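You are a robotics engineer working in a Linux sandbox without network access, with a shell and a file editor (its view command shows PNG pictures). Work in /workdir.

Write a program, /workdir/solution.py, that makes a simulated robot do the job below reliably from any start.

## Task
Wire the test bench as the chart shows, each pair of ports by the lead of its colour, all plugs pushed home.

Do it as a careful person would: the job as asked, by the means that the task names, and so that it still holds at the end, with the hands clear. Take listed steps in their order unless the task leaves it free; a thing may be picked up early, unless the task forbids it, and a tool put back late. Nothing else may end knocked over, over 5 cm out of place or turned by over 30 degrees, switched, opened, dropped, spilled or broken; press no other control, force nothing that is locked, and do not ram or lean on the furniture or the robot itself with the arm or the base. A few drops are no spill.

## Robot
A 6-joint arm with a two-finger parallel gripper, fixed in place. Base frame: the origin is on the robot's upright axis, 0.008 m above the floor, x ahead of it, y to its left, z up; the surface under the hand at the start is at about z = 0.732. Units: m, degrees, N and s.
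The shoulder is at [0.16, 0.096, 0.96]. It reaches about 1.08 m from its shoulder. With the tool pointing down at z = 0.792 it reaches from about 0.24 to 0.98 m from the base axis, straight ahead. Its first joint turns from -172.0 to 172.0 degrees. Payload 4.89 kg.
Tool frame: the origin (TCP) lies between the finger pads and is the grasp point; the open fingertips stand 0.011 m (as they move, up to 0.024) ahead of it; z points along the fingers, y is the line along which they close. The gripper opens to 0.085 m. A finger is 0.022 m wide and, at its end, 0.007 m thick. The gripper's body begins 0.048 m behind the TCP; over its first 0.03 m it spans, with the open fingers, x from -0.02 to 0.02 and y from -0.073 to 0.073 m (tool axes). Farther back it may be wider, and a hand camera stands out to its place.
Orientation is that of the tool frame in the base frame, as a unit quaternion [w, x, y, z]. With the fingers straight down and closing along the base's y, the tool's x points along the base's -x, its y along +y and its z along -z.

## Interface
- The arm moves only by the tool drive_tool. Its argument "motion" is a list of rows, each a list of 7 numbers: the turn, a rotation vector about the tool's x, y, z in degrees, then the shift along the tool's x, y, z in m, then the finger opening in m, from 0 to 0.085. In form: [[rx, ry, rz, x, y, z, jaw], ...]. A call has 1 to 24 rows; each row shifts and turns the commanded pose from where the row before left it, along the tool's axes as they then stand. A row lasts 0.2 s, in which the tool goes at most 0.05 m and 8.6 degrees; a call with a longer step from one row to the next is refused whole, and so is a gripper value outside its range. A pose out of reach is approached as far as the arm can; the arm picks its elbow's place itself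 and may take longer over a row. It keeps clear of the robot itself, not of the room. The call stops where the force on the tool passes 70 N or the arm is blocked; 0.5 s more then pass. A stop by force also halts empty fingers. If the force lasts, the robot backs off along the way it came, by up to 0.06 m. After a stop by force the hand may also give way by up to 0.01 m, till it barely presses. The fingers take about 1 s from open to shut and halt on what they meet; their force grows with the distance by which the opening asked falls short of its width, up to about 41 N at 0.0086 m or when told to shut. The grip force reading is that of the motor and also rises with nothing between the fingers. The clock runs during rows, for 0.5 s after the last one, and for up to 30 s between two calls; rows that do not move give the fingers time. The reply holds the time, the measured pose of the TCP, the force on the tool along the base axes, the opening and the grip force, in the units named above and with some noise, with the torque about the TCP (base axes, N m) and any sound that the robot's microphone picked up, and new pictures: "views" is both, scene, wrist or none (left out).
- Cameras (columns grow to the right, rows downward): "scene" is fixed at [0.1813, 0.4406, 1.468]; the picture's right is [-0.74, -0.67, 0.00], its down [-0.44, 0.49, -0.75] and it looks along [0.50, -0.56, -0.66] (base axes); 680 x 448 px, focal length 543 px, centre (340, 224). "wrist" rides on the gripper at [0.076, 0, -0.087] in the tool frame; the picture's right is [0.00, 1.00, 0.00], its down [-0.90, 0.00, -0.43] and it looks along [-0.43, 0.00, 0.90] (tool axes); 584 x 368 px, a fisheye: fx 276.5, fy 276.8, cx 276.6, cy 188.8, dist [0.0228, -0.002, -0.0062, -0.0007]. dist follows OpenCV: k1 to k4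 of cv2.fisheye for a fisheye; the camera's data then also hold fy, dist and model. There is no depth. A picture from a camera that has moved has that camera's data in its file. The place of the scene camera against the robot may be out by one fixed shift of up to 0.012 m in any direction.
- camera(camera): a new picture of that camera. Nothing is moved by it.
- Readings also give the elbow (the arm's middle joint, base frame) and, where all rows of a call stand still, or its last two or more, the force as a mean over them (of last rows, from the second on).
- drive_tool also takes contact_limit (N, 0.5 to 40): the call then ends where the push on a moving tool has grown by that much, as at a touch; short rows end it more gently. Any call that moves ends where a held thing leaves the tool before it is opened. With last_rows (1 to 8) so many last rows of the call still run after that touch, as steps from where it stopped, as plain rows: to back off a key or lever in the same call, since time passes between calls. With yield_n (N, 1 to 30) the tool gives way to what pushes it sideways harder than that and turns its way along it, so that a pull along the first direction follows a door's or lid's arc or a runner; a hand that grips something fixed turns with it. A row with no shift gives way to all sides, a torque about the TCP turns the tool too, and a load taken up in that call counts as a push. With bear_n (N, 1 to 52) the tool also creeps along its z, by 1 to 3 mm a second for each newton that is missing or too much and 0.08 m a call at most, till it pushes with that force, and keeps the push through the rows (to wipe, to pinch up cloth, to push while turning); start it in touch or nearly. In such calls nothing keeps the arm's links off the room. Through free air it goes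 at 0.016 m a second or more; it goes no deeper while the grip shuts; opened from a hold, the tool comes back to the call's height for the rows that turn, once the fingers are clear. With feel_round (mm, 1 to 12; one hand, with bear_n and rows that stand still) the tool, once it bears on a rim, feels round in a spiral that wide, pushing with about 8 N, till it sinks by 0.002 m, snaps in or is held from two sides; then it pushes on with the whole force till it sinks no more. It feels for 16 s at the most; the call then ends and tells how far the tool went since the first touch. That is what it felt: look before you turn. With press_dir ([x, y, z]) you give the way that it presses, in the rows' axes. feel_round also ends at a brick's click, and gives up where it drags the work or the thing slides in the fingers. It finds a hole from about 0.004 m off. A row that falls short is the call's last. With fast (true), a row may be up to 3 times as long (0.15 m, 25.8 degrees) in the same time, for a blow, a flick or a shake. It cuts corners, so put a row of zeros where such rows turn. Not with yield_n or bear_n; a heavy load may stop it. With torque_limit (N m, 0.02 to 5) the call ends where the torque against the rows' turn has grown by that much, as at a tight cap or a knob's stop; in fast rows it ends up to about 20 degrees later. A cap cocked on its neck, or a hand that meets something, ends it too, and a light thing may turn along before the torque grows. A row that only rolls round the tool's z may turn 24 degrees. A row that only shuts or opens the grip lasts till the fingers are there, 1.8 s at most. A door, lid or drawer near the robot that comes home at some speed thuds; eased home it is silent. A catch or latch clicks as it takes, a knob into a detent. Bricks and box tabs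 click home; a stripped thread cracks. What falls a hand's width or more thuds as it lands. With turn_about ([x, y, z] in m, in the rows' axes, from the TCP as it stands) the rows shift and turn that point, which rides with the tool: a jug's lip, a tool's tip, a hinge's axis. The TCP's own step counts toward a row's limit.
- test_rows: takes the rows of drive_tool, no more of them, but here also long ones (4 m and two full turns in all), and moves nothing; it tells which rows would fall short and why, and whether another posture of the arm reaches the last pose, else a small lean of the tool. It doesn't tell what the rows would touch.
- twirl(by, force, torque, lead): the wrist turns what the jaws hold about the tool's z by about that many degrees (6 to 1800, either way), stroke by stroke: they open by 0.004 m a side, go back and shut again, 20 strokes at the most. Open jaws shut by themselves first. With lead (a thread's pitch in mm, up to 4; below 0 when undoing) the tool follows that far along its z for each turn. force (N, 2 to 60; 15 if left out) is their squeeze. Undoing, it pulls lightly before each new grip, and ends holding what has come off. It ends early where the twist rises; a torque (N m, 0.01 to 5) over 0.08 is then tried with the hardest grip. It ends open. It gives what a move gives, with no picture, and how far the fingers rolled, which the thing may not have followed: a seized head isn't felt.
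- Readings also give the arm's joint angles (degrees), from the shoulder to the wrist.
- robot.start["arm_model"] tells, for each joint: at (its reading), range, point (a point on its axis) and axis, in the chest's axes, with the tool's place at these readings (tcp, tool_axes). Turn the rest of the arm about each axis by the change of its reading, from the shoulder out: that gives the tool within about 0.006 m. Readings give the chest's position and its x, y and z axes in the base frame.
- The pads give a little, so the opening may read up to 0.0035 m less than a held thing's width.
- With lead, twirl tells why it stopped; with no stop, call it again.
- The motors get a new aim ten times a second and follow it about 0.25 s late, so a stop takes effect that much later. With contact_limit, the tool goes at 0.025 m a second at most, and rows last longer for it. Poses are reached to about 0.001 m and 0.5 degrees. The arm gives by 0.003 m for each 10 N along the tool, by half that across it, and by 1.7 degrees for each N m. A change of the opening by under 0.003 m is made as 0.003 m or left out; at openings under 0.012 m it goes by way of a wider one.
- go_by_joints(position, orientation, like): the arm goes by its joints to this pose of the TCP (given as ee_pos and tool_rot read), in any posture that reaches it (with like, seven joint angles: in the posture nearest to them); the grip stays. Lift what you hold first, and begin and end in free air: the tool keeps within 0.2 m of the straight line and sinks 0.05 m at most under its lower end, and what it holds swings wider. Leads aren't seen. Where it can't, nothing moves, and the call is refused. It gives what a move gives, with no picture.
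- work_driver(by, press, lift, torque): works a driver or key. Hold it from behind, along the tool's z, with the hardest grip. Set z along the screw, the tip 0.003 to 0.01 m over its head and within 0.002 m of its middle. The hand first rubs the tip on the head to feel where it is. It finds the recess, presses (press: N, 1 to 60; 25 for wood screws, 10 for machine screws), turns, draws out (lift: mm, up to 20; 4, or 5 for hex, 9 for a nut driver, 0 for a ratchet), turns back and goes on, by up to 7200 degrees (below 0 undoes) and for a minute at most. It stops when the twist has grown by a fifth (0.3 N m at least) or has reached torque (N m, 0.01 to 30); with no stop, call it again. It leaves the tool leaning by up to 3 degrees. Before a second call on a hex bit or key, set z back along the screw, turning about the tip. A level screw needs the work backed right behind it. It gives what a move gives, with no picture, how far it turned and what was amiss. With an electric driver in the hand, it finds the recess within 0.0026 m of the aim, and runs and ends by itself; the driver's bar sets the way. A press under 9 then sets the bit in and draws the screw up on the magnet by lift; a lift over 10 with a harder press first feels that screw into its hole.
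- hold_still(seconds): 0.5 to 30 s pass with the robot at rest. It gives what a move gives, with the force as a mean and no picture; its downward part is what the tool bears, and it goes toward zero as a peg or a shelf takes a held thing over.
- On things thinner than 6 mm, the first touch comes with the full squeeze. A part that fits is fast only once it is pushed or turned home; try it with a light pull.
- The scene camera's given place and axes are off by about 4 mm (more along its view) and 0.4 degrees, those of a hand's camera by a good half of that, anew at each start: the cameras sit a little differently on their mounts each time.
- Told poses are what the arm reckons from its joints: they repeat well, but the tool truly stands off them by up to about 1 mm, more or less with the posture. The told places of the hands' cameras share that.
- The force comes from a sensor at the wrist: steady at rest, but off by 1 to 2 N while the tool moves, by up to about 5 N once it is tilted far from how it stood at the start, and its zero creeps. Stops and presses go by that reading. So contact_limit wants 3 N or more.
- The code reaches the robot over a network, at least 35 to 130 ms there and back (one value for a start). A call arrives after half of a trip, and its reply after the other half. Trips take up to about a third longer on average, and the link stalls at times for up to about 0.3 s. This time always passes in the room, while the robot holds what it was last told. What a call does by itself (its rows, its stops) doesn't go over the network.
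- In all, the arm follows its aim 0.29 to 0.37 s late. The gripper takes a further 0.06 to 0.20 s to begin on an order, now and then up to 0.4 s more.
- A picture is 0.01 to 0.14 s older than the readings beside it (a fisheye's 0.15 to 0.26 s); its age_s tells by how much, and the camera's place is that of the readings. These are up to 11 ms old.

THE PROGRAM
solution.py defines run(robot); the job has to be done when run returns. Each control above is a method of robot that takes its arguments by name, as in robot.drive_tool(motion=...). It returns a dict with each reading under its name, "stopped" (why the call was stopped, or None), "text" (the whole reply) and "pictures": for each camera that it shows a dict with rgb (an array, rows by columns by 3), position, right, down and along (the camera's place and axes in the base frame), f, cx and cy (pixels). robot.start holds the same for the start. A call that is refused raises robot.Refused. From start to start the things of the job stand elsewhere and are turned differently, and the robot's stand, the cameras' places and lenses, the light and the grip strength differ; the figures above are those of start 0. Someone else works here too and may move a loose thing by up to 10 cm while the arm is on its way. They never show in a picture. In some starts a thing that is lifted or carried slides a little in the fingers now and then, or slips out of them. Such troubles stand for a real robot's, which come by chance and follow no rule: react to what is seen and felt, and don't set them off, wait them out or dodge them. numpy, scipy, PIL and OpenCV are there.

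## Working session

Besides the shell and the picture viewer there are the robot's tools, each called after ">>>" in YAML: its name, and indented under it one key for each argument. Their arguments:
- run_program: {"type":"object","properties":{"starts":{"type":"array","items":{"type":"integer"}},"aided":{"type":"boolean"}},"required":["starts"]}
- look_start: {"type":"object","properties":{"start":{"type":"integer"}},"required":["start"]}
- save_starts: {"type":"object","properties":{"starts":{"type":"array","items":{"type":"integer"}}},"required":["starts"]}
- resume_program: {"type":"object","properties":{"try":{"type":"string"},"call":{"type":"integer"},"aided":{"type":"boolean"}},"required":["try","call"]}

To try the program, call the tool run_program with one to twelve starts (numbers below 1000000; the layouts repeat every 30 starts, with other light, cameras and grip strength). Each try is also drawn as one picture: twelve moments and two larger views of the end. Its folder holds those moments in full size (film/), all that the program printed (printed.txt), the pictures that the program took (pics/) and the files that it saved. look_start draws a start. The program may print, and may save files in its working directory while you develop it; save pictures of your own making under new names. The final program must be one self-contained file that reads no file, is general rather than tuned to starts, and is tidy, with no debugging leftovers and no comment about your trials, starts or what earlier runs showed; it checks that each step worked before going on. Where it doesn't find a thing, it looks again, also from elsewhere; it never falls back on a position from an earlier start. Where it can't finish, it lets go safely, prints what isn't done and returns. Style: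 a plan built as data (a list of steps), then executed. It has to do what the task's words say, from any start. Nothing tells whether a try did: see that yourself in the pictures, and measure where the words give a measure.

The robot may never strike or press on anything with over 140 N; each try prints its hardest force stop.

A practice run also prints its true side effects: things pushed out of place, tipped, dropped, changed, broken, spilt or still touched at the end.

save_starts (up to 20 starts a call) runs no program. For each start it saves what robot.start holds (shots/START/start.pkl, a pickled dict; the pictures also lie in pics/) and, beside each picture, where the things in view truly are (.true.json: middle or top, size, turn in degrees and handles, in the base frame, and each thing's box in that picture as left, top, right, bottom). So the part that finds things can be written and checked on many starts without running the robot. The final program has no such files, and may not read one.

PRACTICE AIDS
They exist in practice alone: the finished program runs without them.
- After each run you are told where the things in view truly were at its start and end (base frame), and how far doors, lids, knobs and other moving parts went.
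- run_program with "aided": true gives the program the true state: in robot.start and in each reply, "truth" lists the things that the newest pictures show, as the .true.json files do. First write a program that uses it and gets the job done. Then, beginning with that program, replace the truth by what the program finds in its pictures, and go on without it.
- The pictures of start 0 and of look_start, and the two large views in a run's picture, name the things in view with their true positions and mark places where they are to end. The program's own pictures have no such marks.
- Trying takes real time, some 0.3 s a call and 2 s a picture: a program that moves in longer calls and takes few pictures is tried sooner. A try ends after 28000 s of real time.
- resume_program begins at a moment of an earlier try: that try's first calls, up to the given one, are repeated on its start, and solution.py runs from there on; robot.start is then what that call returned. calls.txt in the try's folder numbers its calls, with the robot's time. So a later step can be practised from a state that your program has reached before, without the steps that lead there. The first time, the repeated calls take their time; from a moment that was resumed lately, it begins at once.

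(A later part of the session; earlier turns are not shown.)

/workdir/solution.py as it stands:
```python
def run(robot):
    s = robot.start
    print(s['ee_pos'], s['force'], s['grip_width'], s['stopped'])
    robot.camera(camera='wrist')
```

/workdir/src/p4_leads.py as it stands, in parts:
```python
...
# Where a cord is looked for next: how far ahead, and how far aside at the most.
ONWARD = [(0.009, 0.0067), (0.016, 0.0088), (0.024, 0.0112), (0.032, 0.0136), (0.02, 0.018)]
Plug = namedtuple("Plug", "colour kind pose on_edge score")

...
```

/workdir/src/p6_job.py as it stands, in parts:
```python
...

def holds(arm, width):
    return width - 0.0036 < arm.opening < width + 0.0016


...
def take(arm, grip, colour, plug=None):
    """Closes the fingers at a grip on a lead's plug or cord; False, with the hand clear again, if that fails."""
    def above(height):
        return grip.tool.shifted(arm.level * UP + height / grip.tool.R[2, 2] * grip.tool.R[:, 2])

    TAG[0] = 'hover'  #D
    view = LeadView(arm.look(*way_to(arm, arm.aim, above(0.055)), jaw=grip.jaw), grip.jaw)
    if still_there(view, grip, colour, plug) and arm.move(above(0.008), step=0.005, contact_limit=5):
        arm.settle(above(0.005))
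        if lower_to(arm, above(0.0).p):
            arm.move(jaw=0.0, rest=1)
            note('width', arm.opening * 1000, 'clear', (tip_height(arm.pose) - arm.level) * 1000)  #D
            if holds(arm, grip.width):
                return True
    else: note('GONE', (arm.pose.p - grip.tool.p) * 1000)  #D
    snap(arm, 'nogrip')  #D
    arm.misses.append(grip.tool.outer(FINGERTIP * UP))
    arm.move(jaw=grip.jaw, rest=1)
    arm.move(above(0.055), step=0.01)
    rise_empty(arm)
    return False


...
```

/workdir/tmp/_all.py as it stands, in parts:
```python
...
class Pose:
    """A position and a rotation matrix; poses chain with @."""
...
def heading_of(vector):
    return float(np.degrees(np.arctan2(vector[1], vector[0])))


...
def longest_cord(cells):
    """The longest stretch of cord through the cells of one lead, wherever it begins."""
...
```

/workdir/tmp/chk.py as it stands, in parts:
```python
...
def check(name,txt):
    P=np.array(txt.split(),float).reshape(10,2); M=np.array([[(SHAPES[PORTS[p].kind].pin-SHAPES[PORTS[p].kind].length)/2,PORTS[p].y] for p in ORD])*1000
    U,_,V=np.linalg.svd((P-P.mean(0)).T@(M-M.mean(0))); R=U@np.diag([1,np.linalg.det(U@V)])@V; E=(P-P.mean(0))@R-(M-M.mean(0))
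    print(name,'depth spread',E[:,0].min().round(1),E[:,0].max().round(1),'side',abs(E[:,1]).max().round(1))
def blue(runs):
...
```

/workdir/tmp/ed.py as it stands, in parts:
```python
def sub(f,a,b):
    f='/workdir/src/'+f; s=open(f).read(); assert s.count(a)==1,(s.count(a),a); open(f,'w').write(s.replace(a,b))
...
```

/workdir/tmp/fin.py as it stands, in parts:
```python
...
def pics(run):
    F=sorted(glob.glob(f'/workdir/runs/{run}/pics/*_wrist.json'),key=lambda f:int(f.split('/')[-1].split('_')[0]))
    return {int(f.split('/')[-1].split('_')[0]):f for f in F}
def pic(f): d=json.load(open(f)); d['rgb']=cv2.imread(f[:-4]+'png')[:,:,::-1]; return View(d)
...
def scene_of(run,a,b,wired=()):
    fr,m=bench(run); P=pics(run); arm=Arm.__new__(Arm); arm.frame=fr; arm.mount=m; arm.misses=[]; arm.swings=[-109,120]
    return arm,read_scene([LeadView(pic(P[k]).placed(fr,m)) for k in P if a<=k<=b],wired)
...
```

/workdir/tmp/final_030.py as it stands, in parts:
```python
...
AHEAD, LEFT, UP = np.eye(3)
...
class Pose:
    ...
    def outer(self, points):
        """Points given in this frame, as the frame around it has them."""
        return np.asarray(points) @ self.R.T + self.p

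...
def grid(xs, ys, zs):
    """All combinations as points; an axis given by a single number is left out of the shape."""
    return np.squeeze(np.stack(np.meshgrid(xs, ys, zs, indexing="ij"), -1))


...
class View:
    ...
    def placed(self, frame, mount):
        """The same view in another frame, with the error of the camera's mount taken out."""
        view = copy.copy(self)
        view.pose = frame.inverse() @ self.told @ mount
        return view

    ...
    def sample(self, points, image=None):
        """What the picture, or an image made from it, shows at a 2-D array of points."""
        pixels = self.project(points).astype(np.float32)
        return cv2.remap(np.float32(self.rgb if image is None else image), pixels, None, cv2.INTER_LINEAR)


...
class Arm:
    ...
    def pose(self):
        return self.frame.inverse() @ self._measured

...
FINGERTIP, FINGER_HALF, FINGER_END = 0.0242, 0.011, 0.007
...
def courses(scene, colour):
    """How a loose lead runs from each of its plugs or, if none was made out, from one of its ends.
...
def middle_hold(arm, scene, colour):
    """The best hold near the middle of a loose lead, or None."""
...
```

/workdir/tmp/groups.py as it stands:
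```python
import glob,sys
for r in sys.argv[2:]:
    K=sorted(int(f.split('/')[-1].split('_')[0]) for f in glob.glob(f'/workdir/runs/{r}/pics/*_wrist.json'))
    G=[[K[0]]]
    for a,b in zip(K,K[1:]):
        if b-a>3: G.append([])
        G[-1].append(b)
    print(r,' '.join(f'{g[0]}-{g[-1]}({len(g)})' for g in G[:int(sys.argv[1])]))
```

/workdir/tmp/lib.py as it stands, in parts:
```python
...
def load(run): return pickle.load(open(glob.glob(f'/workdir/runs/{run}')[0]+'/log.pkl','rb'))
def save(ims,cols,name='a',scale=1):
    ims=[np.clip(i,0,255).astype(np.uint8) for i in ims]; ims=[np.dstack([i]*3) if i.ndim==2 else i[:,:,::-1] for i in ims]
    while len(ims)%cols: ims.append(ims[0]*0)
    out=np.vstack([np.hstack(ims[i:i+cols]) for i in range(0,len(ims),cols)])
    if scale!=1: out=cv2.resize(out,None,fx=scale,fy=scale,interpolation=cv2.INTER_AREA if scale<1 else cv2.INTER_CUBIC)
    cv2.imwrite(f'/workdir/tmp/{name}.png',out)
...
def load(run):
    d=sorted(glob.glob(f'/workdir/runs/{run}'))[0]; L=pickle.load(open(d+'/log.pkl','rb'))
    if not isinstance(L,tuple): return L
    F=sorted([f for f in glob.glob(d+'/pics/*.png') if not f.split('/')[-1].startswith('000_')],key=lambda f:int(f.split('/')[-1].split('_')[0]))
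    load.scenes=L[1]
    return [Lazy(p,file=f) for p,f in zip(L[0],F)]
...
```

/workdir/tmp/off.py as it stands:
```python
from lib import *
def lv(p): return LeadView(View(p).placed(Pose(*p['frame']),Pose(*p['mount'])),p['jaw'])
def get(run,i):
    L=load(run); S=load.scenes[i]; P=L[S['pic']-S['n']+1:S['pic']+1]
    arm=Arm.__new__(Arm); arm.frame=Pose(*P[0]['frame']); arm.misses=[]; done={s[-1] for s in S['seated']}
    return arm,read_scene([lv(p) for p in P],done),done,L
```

```bash
cd /workdir; cp tmp/final_030.py solution.py; cd tmp; cat > t2.py <<'EOF'
from fin import *
r='030_start557'; ims=[]; misses=[]
for a,b,k in ((464,488,489),(499,522,523),(533,557,558)):
    arm,s=scene_of(r,a,b,[]); arm.misses=misses; h=middle_hold(arm,s,'white'); g=h.grip; misses.append(g.tool.outer(FINGERTIP*UP))
    print([(len(c.poses),round(min(c.offsets)*1000)) for c in courses(s,'white')],round(g.cost,2),h.offset,g.jaw,h.cord.p.round(3))
    v=pic(pics(r)[k]).placed(arm.frame,arm.mount); G=grid(np.arange(-.13,-.43,-.0008),np.arange(-.22,-.42,-.0008),.002)
    v=min((u.view for u in s.views),key=lambda u:np.linalg.norm(u.pose.p[:2]-[-.36,-.32])); im=v.sample(G).astype(np.uint8).copy()
    px=lambda P:np.rint(np.c_[(-.22-P[:,1])/.0008,(-.13-P[:,0])/.0008]).astype(np.int32)
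    for c in courses(s,'white'): cv2.polylines(im,[px(np.array([p.p for p in c.poses]))],False,(255,0,0),1)
    for sg in (-1,1): cv2.polylines(im,[px(g.tool.outer([[x,sg*(g.jaw/2+y),0] for x,y in ((-.011,0),(.011,0),(.011,.007),(-.011,.007))]))],True,(0,0,255),1)
    ims.append(im)
save(ims,3)
EOF
python3 t2.py
```

```text
[(44, 0)] 2.48 0.05600000000000002 0.024 [-0.371 -0.325  0.004]
[(11, 122), (6, 162)] 14.38 0.16199999999999998 0.012 [-0.248 -0.335  0.007]
[(43, 4)] 2.49 0.05199999999999999 0.017 [-0.365 -0.33   0.005]
```

View /workdir/tmp/a.png

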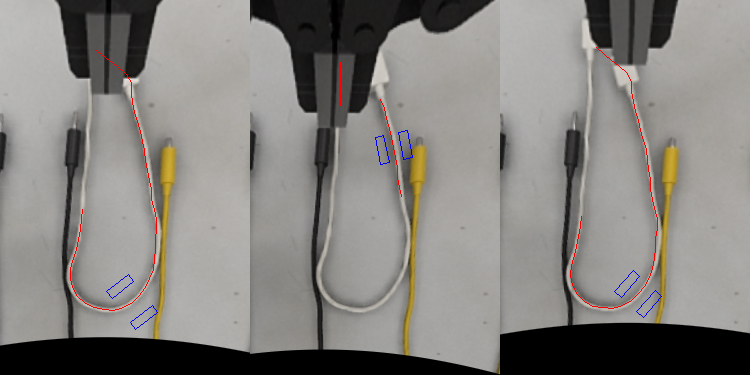

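```bash
cd /workdir/tmp; cp -r ../src src_030; cat > t4.py <<'EOF'
from fin import *
import off,os
if not os.path.exists('scenes.pkl'):
    S=[]
    for r,a,b in (('030_start557',464,488),('030_start557',499,522),('030_start557',533,557),('030_start557',35,66),('030_start526',36,67),('020_start124',20,51),('020_start225',20,53),('020_start322',20,51),('020_start354',20,51)):
        arm,s=scene_of(r,a,b); S.append((r[-3:]+f':{a}',s.cells,s.colours,[(p.colour,p.kind,p.pose.p,p.pose.R,p.on_edge,p.score) for p in s.plugs]))
    for r,i in (('016_start47',0),('016_start47',7),('013_start21',29),('016_start40',0),('016_start44',0),('019_start59',8),('019_start56',0),('013_start20',0),('013_start20',5)):
        arm,s,_,_=off.get(r,i); S.append((r+f':{i}',s.cells,s.colours,[(p.colour,p.kind,p.pose.p,p.pose.R,p.on_edge,p.score) for p in s.plugs]))
    pickle.dump(S,open('scenes.pkl','wb'))
base=list(ONWARD)
for name,cells,colours,pl in pickle.load(open('scenes.pkl','rb')):
    s=Scene([],cells,colours,[Plug(c,k,Pose(p,R),e,sc) for c,k,p,R,e,sc in pl],[]); out=[]
    for extra in ([],[(0.04,0.012),(0.048,0.012),(0.056,0.012)]):
        ONWARD[:]=base[:5]+extra; out.append({c:([len(k.poses) for k in courses(s,c)],len(longest_cord(cells[colours==c]))) for c in COLOURS})
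    print(name,[(c,out[0][c],out[1][c]) for c in COLOURS if out[0][c]!=out[1][c]])
EOF
timeout 570 python3 t4.py
```

```text
557:464 [('white', ([44], 44), ([37], 44))]
557:499 [('white', ([11, 6], 18), ([36, 6], 43))]
557:533 [('white', ([43], 43), ([6, 37], 61))]
557:35 []
526:36 []
124:20 []
225:20 []
322:20 [('red', ([16, 29], 58), ([43, 29], 58))]
354:20 [('white', ([27], 29), ([27, 16], 57))]
016_start47:0 []
016_start47:7 [('blue', ([43, 43], 57), ([43, 43], 61))]
013_start21:29 []
016_start40:0 [('white', ([42], 44), ([43, 43], 58))]
016_start44:0 []
019_start59:8 []
019_start56:0 [('white', ([8, 37], 40), ([43, 43], 58))]
013_start20:0 []
013_start20:5 []
```

```bash
cd /workdir/tmp; cat > e1.py <<'EOF'
from ed import *
sub('p4_leads.py','(0.032, 0.0136), (0.02, 0.018)]','''(0.032, 0.0136),
          (0.020, 0.018), (0.040, 0.012), (0.048, 0.012), (0.056, 0.012)]''')
sub('p6_job.py','''def holds(arm, width):
    return width - 0.0036 <''','''def holds(arm, width, slack=0.0036):
    return width - slack <''')
sub('p6_job.py','''            if holds(arm, grip.width):
                return True''','''            if holds(arm, grip.width, slack=0.0028):
                return True''')
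EOF
python3 e1.py; cd ..; ./build.sh final; awk 'length>120{print FILENAME": "FNR}' solution.py; cp solution.py tmp/final_032.py
```

```text
1536 solution.py
```

>>> run_program:
  starts: [630,661,692,723,755,786,817,849]

```text
start 630: the program ran to its end; ended at 3762 s after 1586 calls; force stops 0; side effects: none; picture: runs/032_start630/film.png
truly, at the start (base frame, m): red test lead middle [0.587, 0.217, 0.738]; red plug middle [0.714, 0.256, 0.741], turned -83.0 degrees; red plug middle [0.713, 0.204, 0.741], turned -85.0 degrees; yellow test lead middle [0.551, 0.143, 0.738]; yellow plug middle [0.67, 0.138, 0.741], turned -107.0 degrees; yellow plug middle [0.672, 0.091, 0.741], turned -107.0 degrees; black test lead middle [0.556, -0.071, 0.741]; black plug middle [0.652, 0.017, 0.741], turned -59.0 degrees; black plug middle [0.68, -0.035, 0.741], turned -68.0 degrees; green test lead middle [0.58, -0.1, 0.739]; green plug middle [0.706, -0.11, 0.74], turned -110.0 degrees; green plug middle [0.691, -0.162, 0.74], turned -104.0 degrees; white test lead middle [0.614, -0.191, 0.738]; white plug middle [0.739, -0.21, 0.74], turned -111.0 degrees; white plug middle [0.72, -0.258, 0.74], turned -111.0 degrees; blue test lead middle [0.568, -0.393, 0.738]
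truly, at the end (base frame, m): red test lead middle [0.644, 0.057, 0.752]; red plug middle [0.768, 0.095, 0.77], turned -89.0 degrees; red plug middle [0.769, 0.034, 0.77], turned -88.0 degrees; yellow test lead middle [0.64, 0.201, 0.752]; yellow plug middle [0.761, 0.246, 0.77], turned -89.0 degrees; yellow plug middle [0.763, 0.167, 0.77], turned -88.0 degrees; black test lead middle [0.645, 0.058, 0.755]; black plug middle [0.767, 0.131, 0.77], turned -88.0 degrees; black plug middle [0.77, -0.002, 0.77], turned -89.0 degrees; green test lead middle [0.683, -0.28, 0.759]; green plug middle [0.772, -0.162, 0.77], turned 92.0 degrees; green plug middle [0.778, -0.39, 0.77], turned 91.0 degrees; white test lead middle [0.653, -0.185, 0.751]; white plug middle [0.771, -0.13, 0.77], turned -89.0 degrees; white plug middle [0.774, -0.243, 0.77], turned -89.0 degrees; blue test lead middle [0.667, -0.193, 0.756]
A step didn't work: plug_in green
A step didn't work: plug_in green
A step didn't work: plug_in green
A step didn't work: plug_in green
A step didn't work: plug_in green
A step didn't work: plug_in green
A step didn't work: plug_in green
A step didn't work: plug_in green

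start 661: the program ran to its end; ended at 2804 s after 1254 calls; force stops 0; side effects: none; picture: runs/032_start661/film.png
truly, at the start (base frame, m): red test lead middle [0.649, 0.279, 0.747]; red plug middle [0.779, 0.285, 0.75], turned -99.0 degrees; red plug middle [0.771, 0.233, 0.75], turned -99.0 degrees; yellow test lead middle [0.648, 0.15, 0.747]; yellow plug middle [0.773, 0.168, 0.75], turned -94.0 degrees; yellow plug middle [0.77, 0.116, 0.75], turned -94.0 degrees; black test lead middle [0.626, 0.029, 0.747]; black plug middle [0.755, 0.041, 0.75], turned -96.0 degrees; black plug middle [0.749, -0.011, 0.75], turned -96.0 degrees; green test lead middle [0.626, -0.141, 0.749]; green plug middle [0.702, -0.045, 0.749], turned -45.0 degrees; green plug middle [0.741, -0.085, 0.749], turned -59.0 degrees; white test lead middle [0.657, -0.11, 0.748]; white plug middle [0.774, -0.151, 0.749], turned -124.0 degrees; white plug middle [0.751, -0.197, 0.749], turned -121.0 degrees; blue test lead middle [0.559, -0.341, 0.747]
truly, at the end (base frame, m): red test lead middle [0.7, 0.105, 0.761]; red plug middle [0.824, 0.144, 0.779], turned -88.0 degrees; red plug middle [0.826, 0.083, 0.779], turned -88.0 degrees; yellow test lead middle [0.694, 0.247, 0.762]; yellow plug middle [0.814, 0.295, 0.779], turned -88.0 degrees; yellow plug middle [0.817, 0.216, 0.779], turned -88.0 degrees; black test lead middle [0.701, 0.112, 0.764]; black plug middle [0.822, 0.18, 0.779], turned -88.0 degrees; black plug middle [0.828, 0.047, 0.779], turned -88.0 degrees; green test lead middle [0.727, -0.232, 0.762]; green plug middle [0.832, -0.113, 0.778], turned -87.0 degrees; green plug middle [0.841, -0.341, 0.779], turned -88.0 degrees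; white test lead middle [0.713, -0.145, 0.759]; white plug middle [0.83, -0.081, 0.778], turned -88.0 degrees; white plug middle [0.835, -0.194, 0.779], turned -88.0 degrees; blue test lead middle [0.728, -0.146, 0.765]
A step didn't work: press_home green

start 692: the program ran to its end; ended at 2792 s after 1278 calls; force stops 0; side effects: none; picture: runs/032_start692/film.png
truly, at the start (base frame, m): red test lead middle [0.319, 0.53, 0.737]; red plug middle [0.35, 0.661, 0.739], turned -23.0 degrees; red plug middle [0.401, 0.625, 0.739], turned -28.0 degrees; yellow test lead middle [0.389, 0.568, 0.736]; yellow plug middle [0.477, 0.659, 0.739], turned -56.0 degrees; yellow plug middle [0.506, 0.616, 0.739], turned -56.0 degrees; black test lead middle [0.404, 0.471, 0.736]; black plug middle [0.503, 0.556, 0.739], turned -61.0 degrees; black plug middle [0.528, 0.511, 0.739], turned -61.0 degrees; green test lead middle [0.5, 0.408, 0.736]; green plug middle [0.608, 0.473, 0.738], turned -71.0 degrees; green plug middle [0.625, 0.424, 0.738], turned -71.0 degrees; white test lead middle [0.623, 0.29, 0.736]; white plug middle [0.669, 0.407, 0.738], turned -34.0 degrees; white plug middle [0.713, 0.378, 0.738], turned -34.0 degrees; blue test lead middle [0.717, 0.175, 0.736]
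truly, at the end (base frame, m): red test lead middle [0.45, 0.543, 0.75]; red plug middle [0.514, 0.656, 0.768], turned -45.0 degrees; red plug middle [0.557, 0.613, 0.768], turned -45.0 degrees; yellow test lead middle [0.349, 0.644, 0.751]; yellow plug middle [0.405, 0.761, 0.768], turned -45.0 degrees; yellow plug middle [0.461, 0.705, 0.768], turned -45.0 degrees; black test lead middle [0.447, 0.548, 0.753]; black plug middle [0.488, 0.682, 0.768], turned -45.0 degrees; black plug middle [0.582, 0.588, 0.768], turned -45.0 degrees; green test lead middle [0.696, 0.315, 0.751]; green plug middle [0.693, 0.473, 0.768], turned -45.0 degrees; green plug middle [0.855, 0.31, 0.768], turned -45.0 degrees; white test lead middle [0.633, 0.364, 0.749]; white plug middle [0.671, 0.495, 0.767], turned -45.0 degrees; white plug middle [0.75, 0.415, 0.768], turned -45.0 degrees; blue test lead middle [0.639, 0.377, 0.755]
A step didn't work: press_home green

start 723: the program ran to its end; ended at 3337 s after 1497 calls; force stops 0; side effects: none; picture: runs/032_start723/film.png
truly, at the start (base frame, m): red test lead middle [0.607, 0.269, 0.75]; red plug middle [0.735, 0.291, 0.753], turned -92.0 degrees; red plug middle [0.734, 0.239, 0.753], turned -92.0 degrees; yellow test lead middle [0.613, 0.115, 0.75]; yellow plug middle [0.72, 0.183, 0.753], turned -69.0 degrees; yellow plug middle [0.738, 0.135, 0.753], turned -69.0 degrees; black test lead middle [0.599, 0.002, 0.75]; black plug middle [0.709, 0.072, 0.753], turned -69.0 degrees; black plug middle [0.727, 0.023, 0.753], turned -69.0 degrees; green test lead middle [0.619, -0.153, 0.751]; green plug middle [0.707, -0.059, 0.752], turned -53.0 degrees; green plug middle [0.728, -0.099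, 0.752], turned -53.0 degrees; white test lead middle [0.586, -0.204, 0.752]; white plug middle [0.712, -0.165, 0.752], turned -80.0 degrees; white plug middle [0.696, -0.186, 0.752], turned -63.0 degrees; blue test lead middle [0.656, -0.258, 0.751]
truly, at the end (base frame, m): red test lead middle [0.669, 0.128, 0.764]; red plug middle [0.791, 0.173, 0.782], turned -86.0 degrees; red plug middle [0.795, 0.112, 0.782], turned -86.0 degrees; yellow test lead middle [0.657, 0.273, 0.765]; yellow plug middle [0.776, 0.323, 0.782], turned -86.0 degrees; yellow plug middle [0.782, 0.245, 0.782], turned -86.0 degrees; black test lead middle [0.67, 0.131, 0.767]; black plug middle [0.788, 0.209, 0.782], turned -85.0 degrees; black plug middle [0.798, 0.076, 0.782], turned -86.0 degrees; green test lead middle [0.709, -0.203, 0.766]; green plug middle [0.808, -0.083, 0.782], turned -85.0 degrees; green plug middle [0.825, -0.312, 0.782], turned -86.0 degrees; white test lead middle [0.69, -0.116, 0.762]; white plug middle [0.805, -0.051, 0.781], turned -86.0 degrees; white plug middle [0.814, -0.164, 0.781], turned -86.0 degrees; blue test lead middle [0.705, -0.122, 0.769]
A step didn't work: plug_in green
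A step didn't work: plug_in green
A step didn't work: plug_in green
A step didn't work: plug_in green
A step didn't work: lay_out green

start 755: the program ran to its end; ended at 2949 s after 1277 calls; force stops 0; side effects: none; picture: runs/032_start755/film.png
truly, at the start (base frame, m): red test lead middle [0.697, 0.023, 0.742]; red plug middle [0.819, -0.021, 0.745], turned -121.0 degrees; red plug middle [0.792, -0.065, 0.745], turned -121.0 degrees; yellow test lead middle [0.668, -0.071, 0.742]; yellow plug middle [0.782, -0.128, 0.745], turned -129.0 degrees; yellow plug middle [0.749, -0.168, 0.745], turned -129.0 degrees; black test lead middle [0.568, -0.248, 0.742]; black plug middle [0.692, -0.286, 0.745], turned -119.0 degrees; black plug middle [0.667, -0.331, 0.745], turned -119.0 degrees; green test lead middle [0.55, -0.452, 0.742]; green plug middle [0.658, -0.414, 0.744], turned -65.0 degrees; green plug middle [0.68, -0.462, 0.744], turned -65.0 degrees; white test lead middle [0.428, -0.531, 0.743]; white plug middle [0.544, -0.479, 0.744], turned -79.0 degrees; white plug middle [0.556, -0.539, 0.744], turned -81.0 degrees; blue test lead middle [0.573, -0.553, 0.742]
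truly, at the end (base frame, m): red test lead middle [0.66, -0.251, 0.759]; red plug middle [0.79, -0.243, 0.774], turned -104.0 degrees; red plug middle [0.776, -0.302, 0.774], turned -103.0 degrees; yellow test lead middle [0.693, -0.109, 0.757]; yellow plug middle [0.822, -0.095, 0.774], turned -103.0 degrees; yellow plug middle [0.803, -0.172, 0.774], turned -103.0 degrees; black test lead middle [0.661, -0.252, 0.76]; black plug middle [0.798, -0.208, 0.774], turned -104.0 degrees; black plug middle [0.767, -0.337, 0.774], turned -103.0 degrees; green test lead middle [0.601, -0.567, 0.759]; green plug middle [0.728, -0.493, 0.774], turned -103.0 degrees; green plug middle [0.675, -0.715, 0.774], turned -104.0 degrees; white test lead middle [0.604, -0.496, 0.755]; white plug middle [0.735, -0.462, 0.773], turned -103.0 degrees; white plug middle [0.709, -0.571, 0.774], turned -103.0 degrees; blue test lead middle [0.618, -0.496, 0.761]

start 786: the program ran to its end; ended at 2849 s after 1286 calls; force stops 0; side effects: none; picture: runs/032_start786/film.png
truly, at the start (base frame, m): red test lead middle [0.648, 0.339, 0.742]; red plug middle [0.777, 0.36, 0.745], turned -92.0 degrees; red plug middle [0.775, 0.308, 0.745], turned -92.0 degrees; yellow test lead middle [0.704, 0.159, 0.742]; yellow plug middle [0.781, 0.261, 0.745], turned -49.0 degrees; yellow plug middle [0.815, 0.222, 0.745], turned -49.0 degrees; black test lead middle [0.648, 0.024, 0.743]; black plug middle [0.72, 0.126, 0.745], turned -51.0 degrees; black plug middle [0.774, 0.08, 0.745], turned -59.0 degrees; green test lead middle [0.704, 0.017, 0.742]; green plug middle [0.829, 0.035, 0.744], turned -94.0 degrees; green plug middle [0.825, -0.017, 0.743],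 turned -92.0 degrees; white test lead middle [0.675, -0.148, 0.742]; white plug middle [0.785, -0.086, 0.744], turned -73.0 degrees; white plug middle [0.8, -0.135, 0.743], turned -73.0 degrees; blue test lead middle [0.744, -0.247, 0.742]
truly, at the end (base frame, m): red test lead middle [0.721, 0.168, 0.756]; red plug middle [0.839, 0.22, 0.773], turned -80.0 degrees; red plug middle [0.849, 0.16, 0.773], turned -80.0 degrees; yellow test lead middle [0.697, 0.305, 0.756]; yellow plug middle [0.81, 0.368, 0.773], turned -80.0 degrees; yellow plug middle [0.823, 0.29, 0.773], turned -80.0 degrees; black test lead middle [0.722, 0.168, 0.758]; black plug middle [0.833, 0.255, 0.773], turned -80.0 degrees; black plug middle [0.856, 0.124, 0.773], turned -80.0 degrees; green test lead middle [0.792, -0.165, 0.757]; green plug middle [0.881, -0.034, 0.773], turned -80.0 degrees; green plug middle [0.92, -0.259, 0.774], turned -81.0 degrees; white test lead middle [0.768, -0.085, 0.754]; white plug middle [0.875, -0.002, 0.773], turned -80.0 degrees; white plug middle [0.894, -0.113, 0.773], turned -80.0 degrees; blue test lead middle [0.782, -0.081, 0.761]

start 817: the program ran to its end; ended at 3196 s after 1414 calls; force stops 0; side effects: none; picture: runs/032_start817/film.png
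truly, at the start (base frame, m): red test lead middle [0.569, 0.089, 0.745]; red plug middle [0.684, 0.148, 0.748], turned -74.0 degrees; red plug middle [0.698, 0.098, 0.748], turned -74.0 degrees; yellow test lead middle [0.605, 0.014, 0.745]; yellow plug middle [0.73, 0.036, 0.748], turned -92.0 degrees; yellow plug middle [0.728, -0.016, 0.748], turned -92.0 degrees; black test lead middle [0.623, -0.126, 0.745]; black plug middle [0.737, -0.064, 0.748], turned -73.0 degrees; black plug middle [0.752, -0.113, 0.748], turned -73.0 degrees; green test lead middle [0.684, -0.227, 0.745]; green plug middle [0.806, -0.192, 0.747], turned -86.0 degrees; green plug middle [0.809, -0.244, 0.746], turned -86.0 degrees; white test lead middle [0.631, -0.414, 0.745]; white plug middle [0.697, -0.307, 0.747], turned -44.0 degrees; white plug middle [0.735, -0.343, 0.746], turned -44.0 degrees; blue test lead middle [0.744, -0.414, 0.745]
truly, at the end (base frame, m): red test lead middle [0.675, -0.038, 0.759]; red plug middle [0.788, 0.024, 0.776], turned -75.0 degrees; red plug middle [0.804, -0.035, 0.776], turned -75.0 degrees; yellow test lead middle [0.639, 0.096, 0.759]; yellow plug middle [0.746, 0.169, 0.776], turned -75.0 degrees; yellow plug middle [0.766, 0.092, 0.776], turned -75.0 degrees; black test lead middle [0.677, -0.039, 0.761]; black plug middle [0.779, 0.058, 0.776], turned -75.0 degrees; black plug middle [0.813, -0.07, 0.776], turned -75.0 degrees; green test lead middle [0.775, -0.364, 0.76]; green plug middle [0.851, -0.226, 0.776], turned -75.0 degrees; green plug middle [0.91, -0.447, 0.776], turned -76.0 degrees; white test lead middle [0.742, -0.281, 0.757]; white plug middle [0.843, -0.195, 0.776], turned -76.0 degrees; white plug middle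 [0.872, -0.304, 0.776], turned -75.0 degrees; blue test lead middle [0.76, -0.287, 0.763]
A step didn't work: plug_in black
A step didn't work: plug_in black

start 849: the program ran to its end; ended at 2818 s after 1269 calls; force stops 0; side effects: none; picture: runs/032_start849/film.png
truly, at the start (base frame, m): red test lead middle [0.658, 0.144, 0.749]; red plug middle [0.768, 0.075, 0.752], turned -134.0 degrees; red plug middle [0.732, 0.038, 0.752], turned -134.0 degrees; yellow test lead middle [0.68, -0.028, 0.749]; yellow plug middle [0.796, 0.023, 0.752], turned -78.0 degrees; yellow plug middle [0.807, -0.028, 0.752], turned -78.0 degrees; black test lead middle [0.627, -0.102, 0.751]; black plug middle [0.737, -0.099, 0.753], turned 104.0 degrees; black plug middle [0.758, -0.135, 0.752], turned 71.0 degrees; green test lead middle [0.599, -0.152, 0.749]; green plug middle [0.709, -0.217, 0.751], turned -132.0 degrees; green plug middle [0.672, -0.252, 0.75], turned -132.0 degrees; white test lead middle [0.584, -0.4, 0.748]; white plug middle [0.709, -0.385, 0.751], turned -95.0 degrees; white plug middle [0.704, -0.437, 0.75], turned -95.0 degrees; blue test lead middle [0.568, -0.536, 0.748]
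truly, at the end (base frame, m): red test lead middle [0.692, -0.076, 0.764]; red plug middle [0.818, -0.069, 0.78], turned -100.0 degrees; red plug middle [0.808, -0.129, 0.78], turned -100.0 degrees; yellow test lead middle [0.713, 0.059, 0.763]; yellow plug middle [0.84, 0.081, 0.78], turned -100.0 degrees; yellow plug middle [0.827, 0.003, 0.78], turned -100.0 degrees; black test lead middle [0.691, -0.08, 0.764]; black plug middle [0.824, -0.033, 0.78], turned -100.0 degrees; black plug middle [0.802, -0.165, 0.78], turned -100.0 degrees; green test lead middle [0.646, -0.416, 0.764]; green plug middle [0.773, -0.322, 0.78], turned -99.0 degrees; green plug middle [0.734, -0.548, 0.78], turned -100.0 degrees; white test lead middle [0.65, -0.326, 0.761]; white plug middle [0.778, -0.29, 0.78], turned -100.0 degrees; white plug middle [0.759, -0.402, 0.78], turned -100.0 degrees; blue test lead middle [0.664, -0.334, 0.767]
```

```bash
cd /workdir; cd tmp; cp -r ../src src_032; python3 groups.py 30 032_start630 032_start723; cat > t2.py <<'EOF'
from chk import *
check(630,'768 95 769 34 761 246 763 167 767 131 770 -2 772 -162 778 -390 771 -130 774 -243')
check(661,'824 144 826 83 814 295 817 216 822 180 828 47 832 -113 841 -341 830 -81 835 -194')
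check(692,'514 656 557 613 405 761 461 705 488 682 582 588 693 473 855 310 671 495 750 415')
check(723,'791 173 795 112 776 323 782 245 788 209 798 76 808 -83 825 -312 805 -51 814 -164')
check(755,'790 -243 776 -302 822 -95 803 -172 798 -208 767 -337 728 -493 675 -715 735 -462 709 -571')
check(786,'839 220 849 160 810 368 823 290 833 255 856 124 881 -34 920 -259 875 -2 894 -113')
check(817,'788 24 804 -35 746 169 766 92 779 58 813 -70 851 -226 910 -447 843 -195 872 -304')
check(849,'818 -69 808 -129 840 81 827 3 824 -33 802 -165 773 -322 734 -548 778 -290 759 -402')
blue([f'032_start{s}' for s in (630,661,692,723,755,786,817,849)])
EOF
python3 t2.py | sed 's/np.float64//g'
```

```text
032_start630 0-28(19) 36-67(24) 71-71(1) 94-124(25) 145-172(25) 197-223(25) 246-272(25) 295-346(49) 368-377(9) 407-415(9) 444-450(7) 470-530(58) 549-609(58) 628-687(58) 709-767(58) 790-797(8) 831-838(8) 868-872(5) 893-900(8) 933-940(8) 972-976(5) 996-1020(25) 1043-1050(8) 1087-1095(8) 1134-1163(30) 1184-1191(8) 1226-1234(8) 1269-1275(7) 1294-1301(8) 1341-1348(8)
032_start723 0-27(19) 35-67(25) 95-125(25) 145-174(25) 195-221(25) 245-272(25) 293-320(25) 342-374(31) 394-402(9) 433-441(9) 473-503(30) 526-586(58) 605-664(58) 673-698(25) 719-726(8) 761-768(8) 799-803(5) 823-830(8) 866-873(8) 903-909(7) 930-937(8) 974-981(8) 1018-1024(7) 1047-1054(8) 1090-1098(8) 1138-1142(5) 1161-1186(25) 1208-1215(8) 1246-1253(8) 1283-1288(6)
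630 depth spread -0.4 0.5 side 0.8
661 depth spread -0.8 0.9 side 0.6
692 depth spread -0.6 0.6 side 0.6
723 depth spread -0.6 0.7 side 0.5
755 depth spread -0.8 0.7 side 0.8
786 depth spread -0.9 0.9 side 0.6
817 depth spread -0.9 1.0 side 0.5
849 depth spread -0.7 0.7 side 0.5
630 HUB 1 ((0.0), 0.95) | 630 PHONE B ((0.0), 0.92) | 661 HUB 1 ((0.0), 0.95) | 661 PHONE B ((0.0), 0.95) | 692 HUB 1 ((0.0), 0.93) | 692 PHONE B ((0.0), 0.96) | 723 HUB 1 ((0.0), 0.96) | 723 PHONE B ((0.0), 0.85) | 755 HUB 1 ((0.0), 0.96) | 755 PHONE B ((0.0), 0.91) | 786 HUB 1 ((0.0), 0.92) | 786 PHONE B ((-1.5), 0.71) | 817 HUB 1 ((0.0), 0.91) | 817 PHONE B ((0.0), 0.92) | 849 HUB 1 ((0.0), 0.94) | 849 PHONE B ((0.0), 0.99) | 
```

```bash
cd /workdir/tmp; cat > t2.py <<'EOF'
from fin import *
ims=[]
for r,A in (('032_start630',(470,549,628,709,790)),('032_start723',(526,605,719))):
    for a in A:
        arm,s=scene_of(r,a,a+5,['HUB 3','PHONE A']); print(a,[(p.kind,round(p.score,2),p.on_edge,(p.pose.p*1000).round().tolist(),int(heading_of(p.pose.R[:,0]))) for p in s.plugs if p.colour=='green'])
        G=grid(np.arange(0,-.30,-.001),np.arange(-.39,-.54,-.001),.003)
        V=sorted((u for u in s.views),key=lambda u:-np.linalg.norm(u.view.pose.p[:2]-[-.2,-.47])); im=np.zeros(G.shape)
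        for u in V: ok=u.view.sample(G,u.valid)>.99; im[ok]=u.view.sample(G)[ok]
        im=im.astype(np.uint8); cv2.putText(im,str(a),(2,14),0,.5,(255,0,0)); ims.append(im)
save(ims,8)
EOF
python3 t2.py
```

```text
470 [('USB-A', 0.96, True, [-64.0, -503.0, 9.0], -7), ('USB-C', 0.95, True, [-75.0, -537.0, 7.0], -13)]
549 [('USB-A', 0.95, True, [-91.0, -479.0, 9.0], -4), ('USB-C', 0.95, True, [-106.0, -529.0, 7.0], -15)]
628 [('USB-A', 0.95, True, [-68.0, -520.0, 9.0], -4), ('USB-C', 0.95, True, [-81.0, -554.0, 7.0], -10)]
709 [('USB-A', 0.96, True, [-70.0, -506.0, 9.0], -4), ('USB-C', 0.95, True, [-86.0, -540.0, 7.0], -10)]
790 [('USB-A', 0.96, False, [-84.0, -469.0, 5.0], -3), ('USB-C', 0.95, False, [-105.0, -522.0, 4.0], -18)]
526 [('USB-A', 0.91, True, [-88.0, -422.0, 9.0], 7), ('USB-C', 0.87, True, [-73.0, -437.0, 6.0], 3)]
605 [('USB-A', 0.96, False, [-93.0, -410.0, 5.0], 17), ('USB-C', 0.95, False, [-75.0, -439.0, 4.0], 6)]
719 [('USB-C', 0.96, False, [-106.0, -578.0, 4.0], -18), ('USB-A', 0.95, False, [-92.0, -524.0, 5.0], -10)]
```

View /workdir/tmp/a.png

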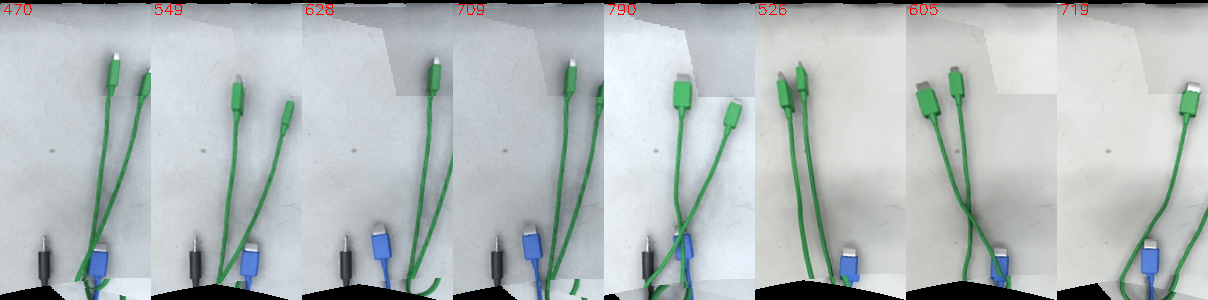

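```bash
cd /workdir/tmp; cat > t2.py <<'EOF'
from fin import *
ims=[]
for r,K in (('032_start630',(450,530,609,687,767,838)),('032_start723',(503,586,664))):
    for k in K:
        im=cv2.resize(pic(pics(r)[k]).rgb[:300],(390,200),interpolation=cv2.INTER_AREA); cv2.putText(im,r[-3:]+':'+str(k),(5,20),0,.6,(255,0,0),2); ims.append(im)
save(ims,3)
EOF
python3 t2.py
```

```text
(no output)
```

View /workdir/tmp/a.png

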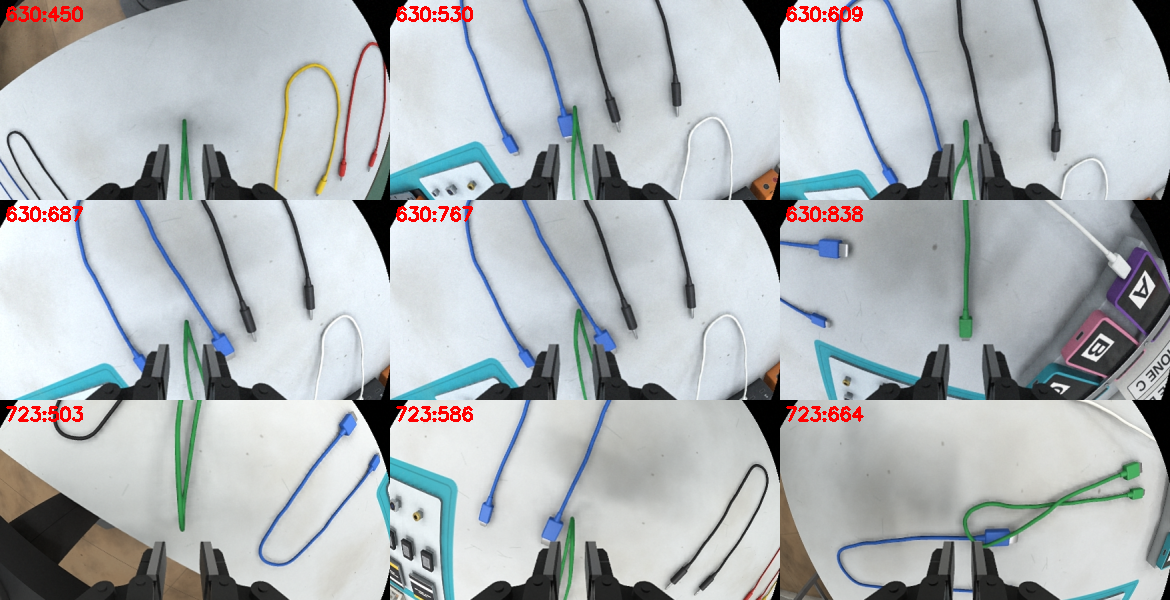

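```bash
cd /workdir; cd tmp; cat > t2.py <<'EOF'
from fin import *
S=[]
for r,a,b in (('032_start630',444,449),('032_start630',506,529),('032_start630',584,608),('032_start630',663,686),('032_start630',743,766),('032_start723',478,502),('032_start723',561,585),('032_start723',639,663)):
    arm,s=scene_of(r,a,b,['HUB 3','PHONE A']); S.append((r[-3:]+f':{a}',s.cells,s.colours,[(p.colour,p.kind,p.pose.p,p.pose.R,p.on_edge,p.score) for p in s.plugs]))
pickle.dump(S,open('loops.pkl','wb'))
for name,cells,colours,pl in S+pickle.load(open('scenes.pkl','rb')):
    print(name,[(c,int((cells[colours==c][:,2]>.029).sum())) for c in COLOURS if (cells[colours==c][:,2]>.029).any()])
ims=[]
for name,cells,colours,pl in S[:7:2]:
    C=cells[colours=='green']; im=np.zeros((110,560,3),np.uint8)
    for q in C: cv2.circle(im,(int(10+(q[0]-C[:,0].min())*1900),int(105-q[2]*1900)),1,(0,255,0),-1)
    ims.append(im)
save(ims,2)
EOF
python3 t2.py
```

```text
630:444 [('yellow', 59), ('black', 2881), ('red', 180), ('white', 160), ('blue', 633), ('green', 1043)]
630:506 [('yellow', 30), ('black', 16), ('red', 2), ('white', 427), ('blue', 65), ('green', 234)]
630:584 [('yellow', 37), ('black', 3), ('red', 2), ('white', 413), ('blue', 79), ('green', 227)]
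630:663 [('yellow', 36), ('black', 4), ('red', 1), ('white', 413), ('blue', 69), ('green', 172)]
630:743 [('yellow', 58), ('black', 1), ('red', 1), ('white', 417), ('blue', 65), ('green', 171)]
723:478 [('yellow', 36), ('black', 6), ('white', 407), ('blue', 82), ('green', 224)]
723:561 [('yellow', 31), ('black', 5), ('white', 415), ('blue', 75), ('green', 266)]
723:639 [('yellow', 37), ('black', 5), ('red', 5), ('white', 512), ('blue', 79), ('green', 4)]
557:464 [('yellow', 31), ('black', 1), ('green', 75)]
557:499 [('yellow', 94), ('white', 3), ('green', 72)]
557:533 [('yellow', 5), ('black', 91), ('red', 29), ('white', 2), ('green', 72)]
557:35 [('yellow', 34), ('black', 1), ('red', 14), ('white', 11), ('green', 20)]
526:36 [('yellow', 29), ('black', 138), ('red', 4), ('white', 120), ('blue', 2), ('green', 19)]
124:20 [('yellow', 36), ('red', 1), ('white', 100), ('blue', 30), ('green', 2)]
225:20 [('yellow', 76), ('red', 7), ('white', 7), ('blue', 25), ('green', 9)]
322:20 [('yellow', 42), ('black', 3), ('red', 4), ('white', 5), ('green', 3)]
354:20 [('yellow', 31), ('black', 1), ('red', 3), ('white', 90), ('blue', 12), ('green', 10)]
016_start47:0 [('yellow', 28), ('black', 3), ('red', 3), ('white', 807), ('green', 19)]
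016_start47:7 [('yellow', 115), ('black', 27), ('white', 358), ('blue', 4), ('green', 78)]
013_start21:29 [('yellow', 49), ('black', 272), ('red', 507), ('white', 396), ('blue', 507), ('green', 511)]
016_start40:0 [('yellow', 24), ('black', 5), ('white', 9), ('blue', 5), ('green', 1)]
016_start44:0 [('yellow', 30), ('red', 9), ('white', 7), ('green', 12)]
019_start59:8 [('yellow', 23), ('black', 74), ('white', 74), ('blue', 28), ('green', 337)]
019_start56:0 [('yellow', 36), ('black', 2), ('white', 203), ('blue', 20), ('green', 21)]
013_start20:0 [('yellow', 25), ('red', 6), ('white', 127), ('green', 15)]
013_start20:5 [('yellow', 34), ('red', 33), ('white', 58), ('blue', 60), ('green', 8)]
```

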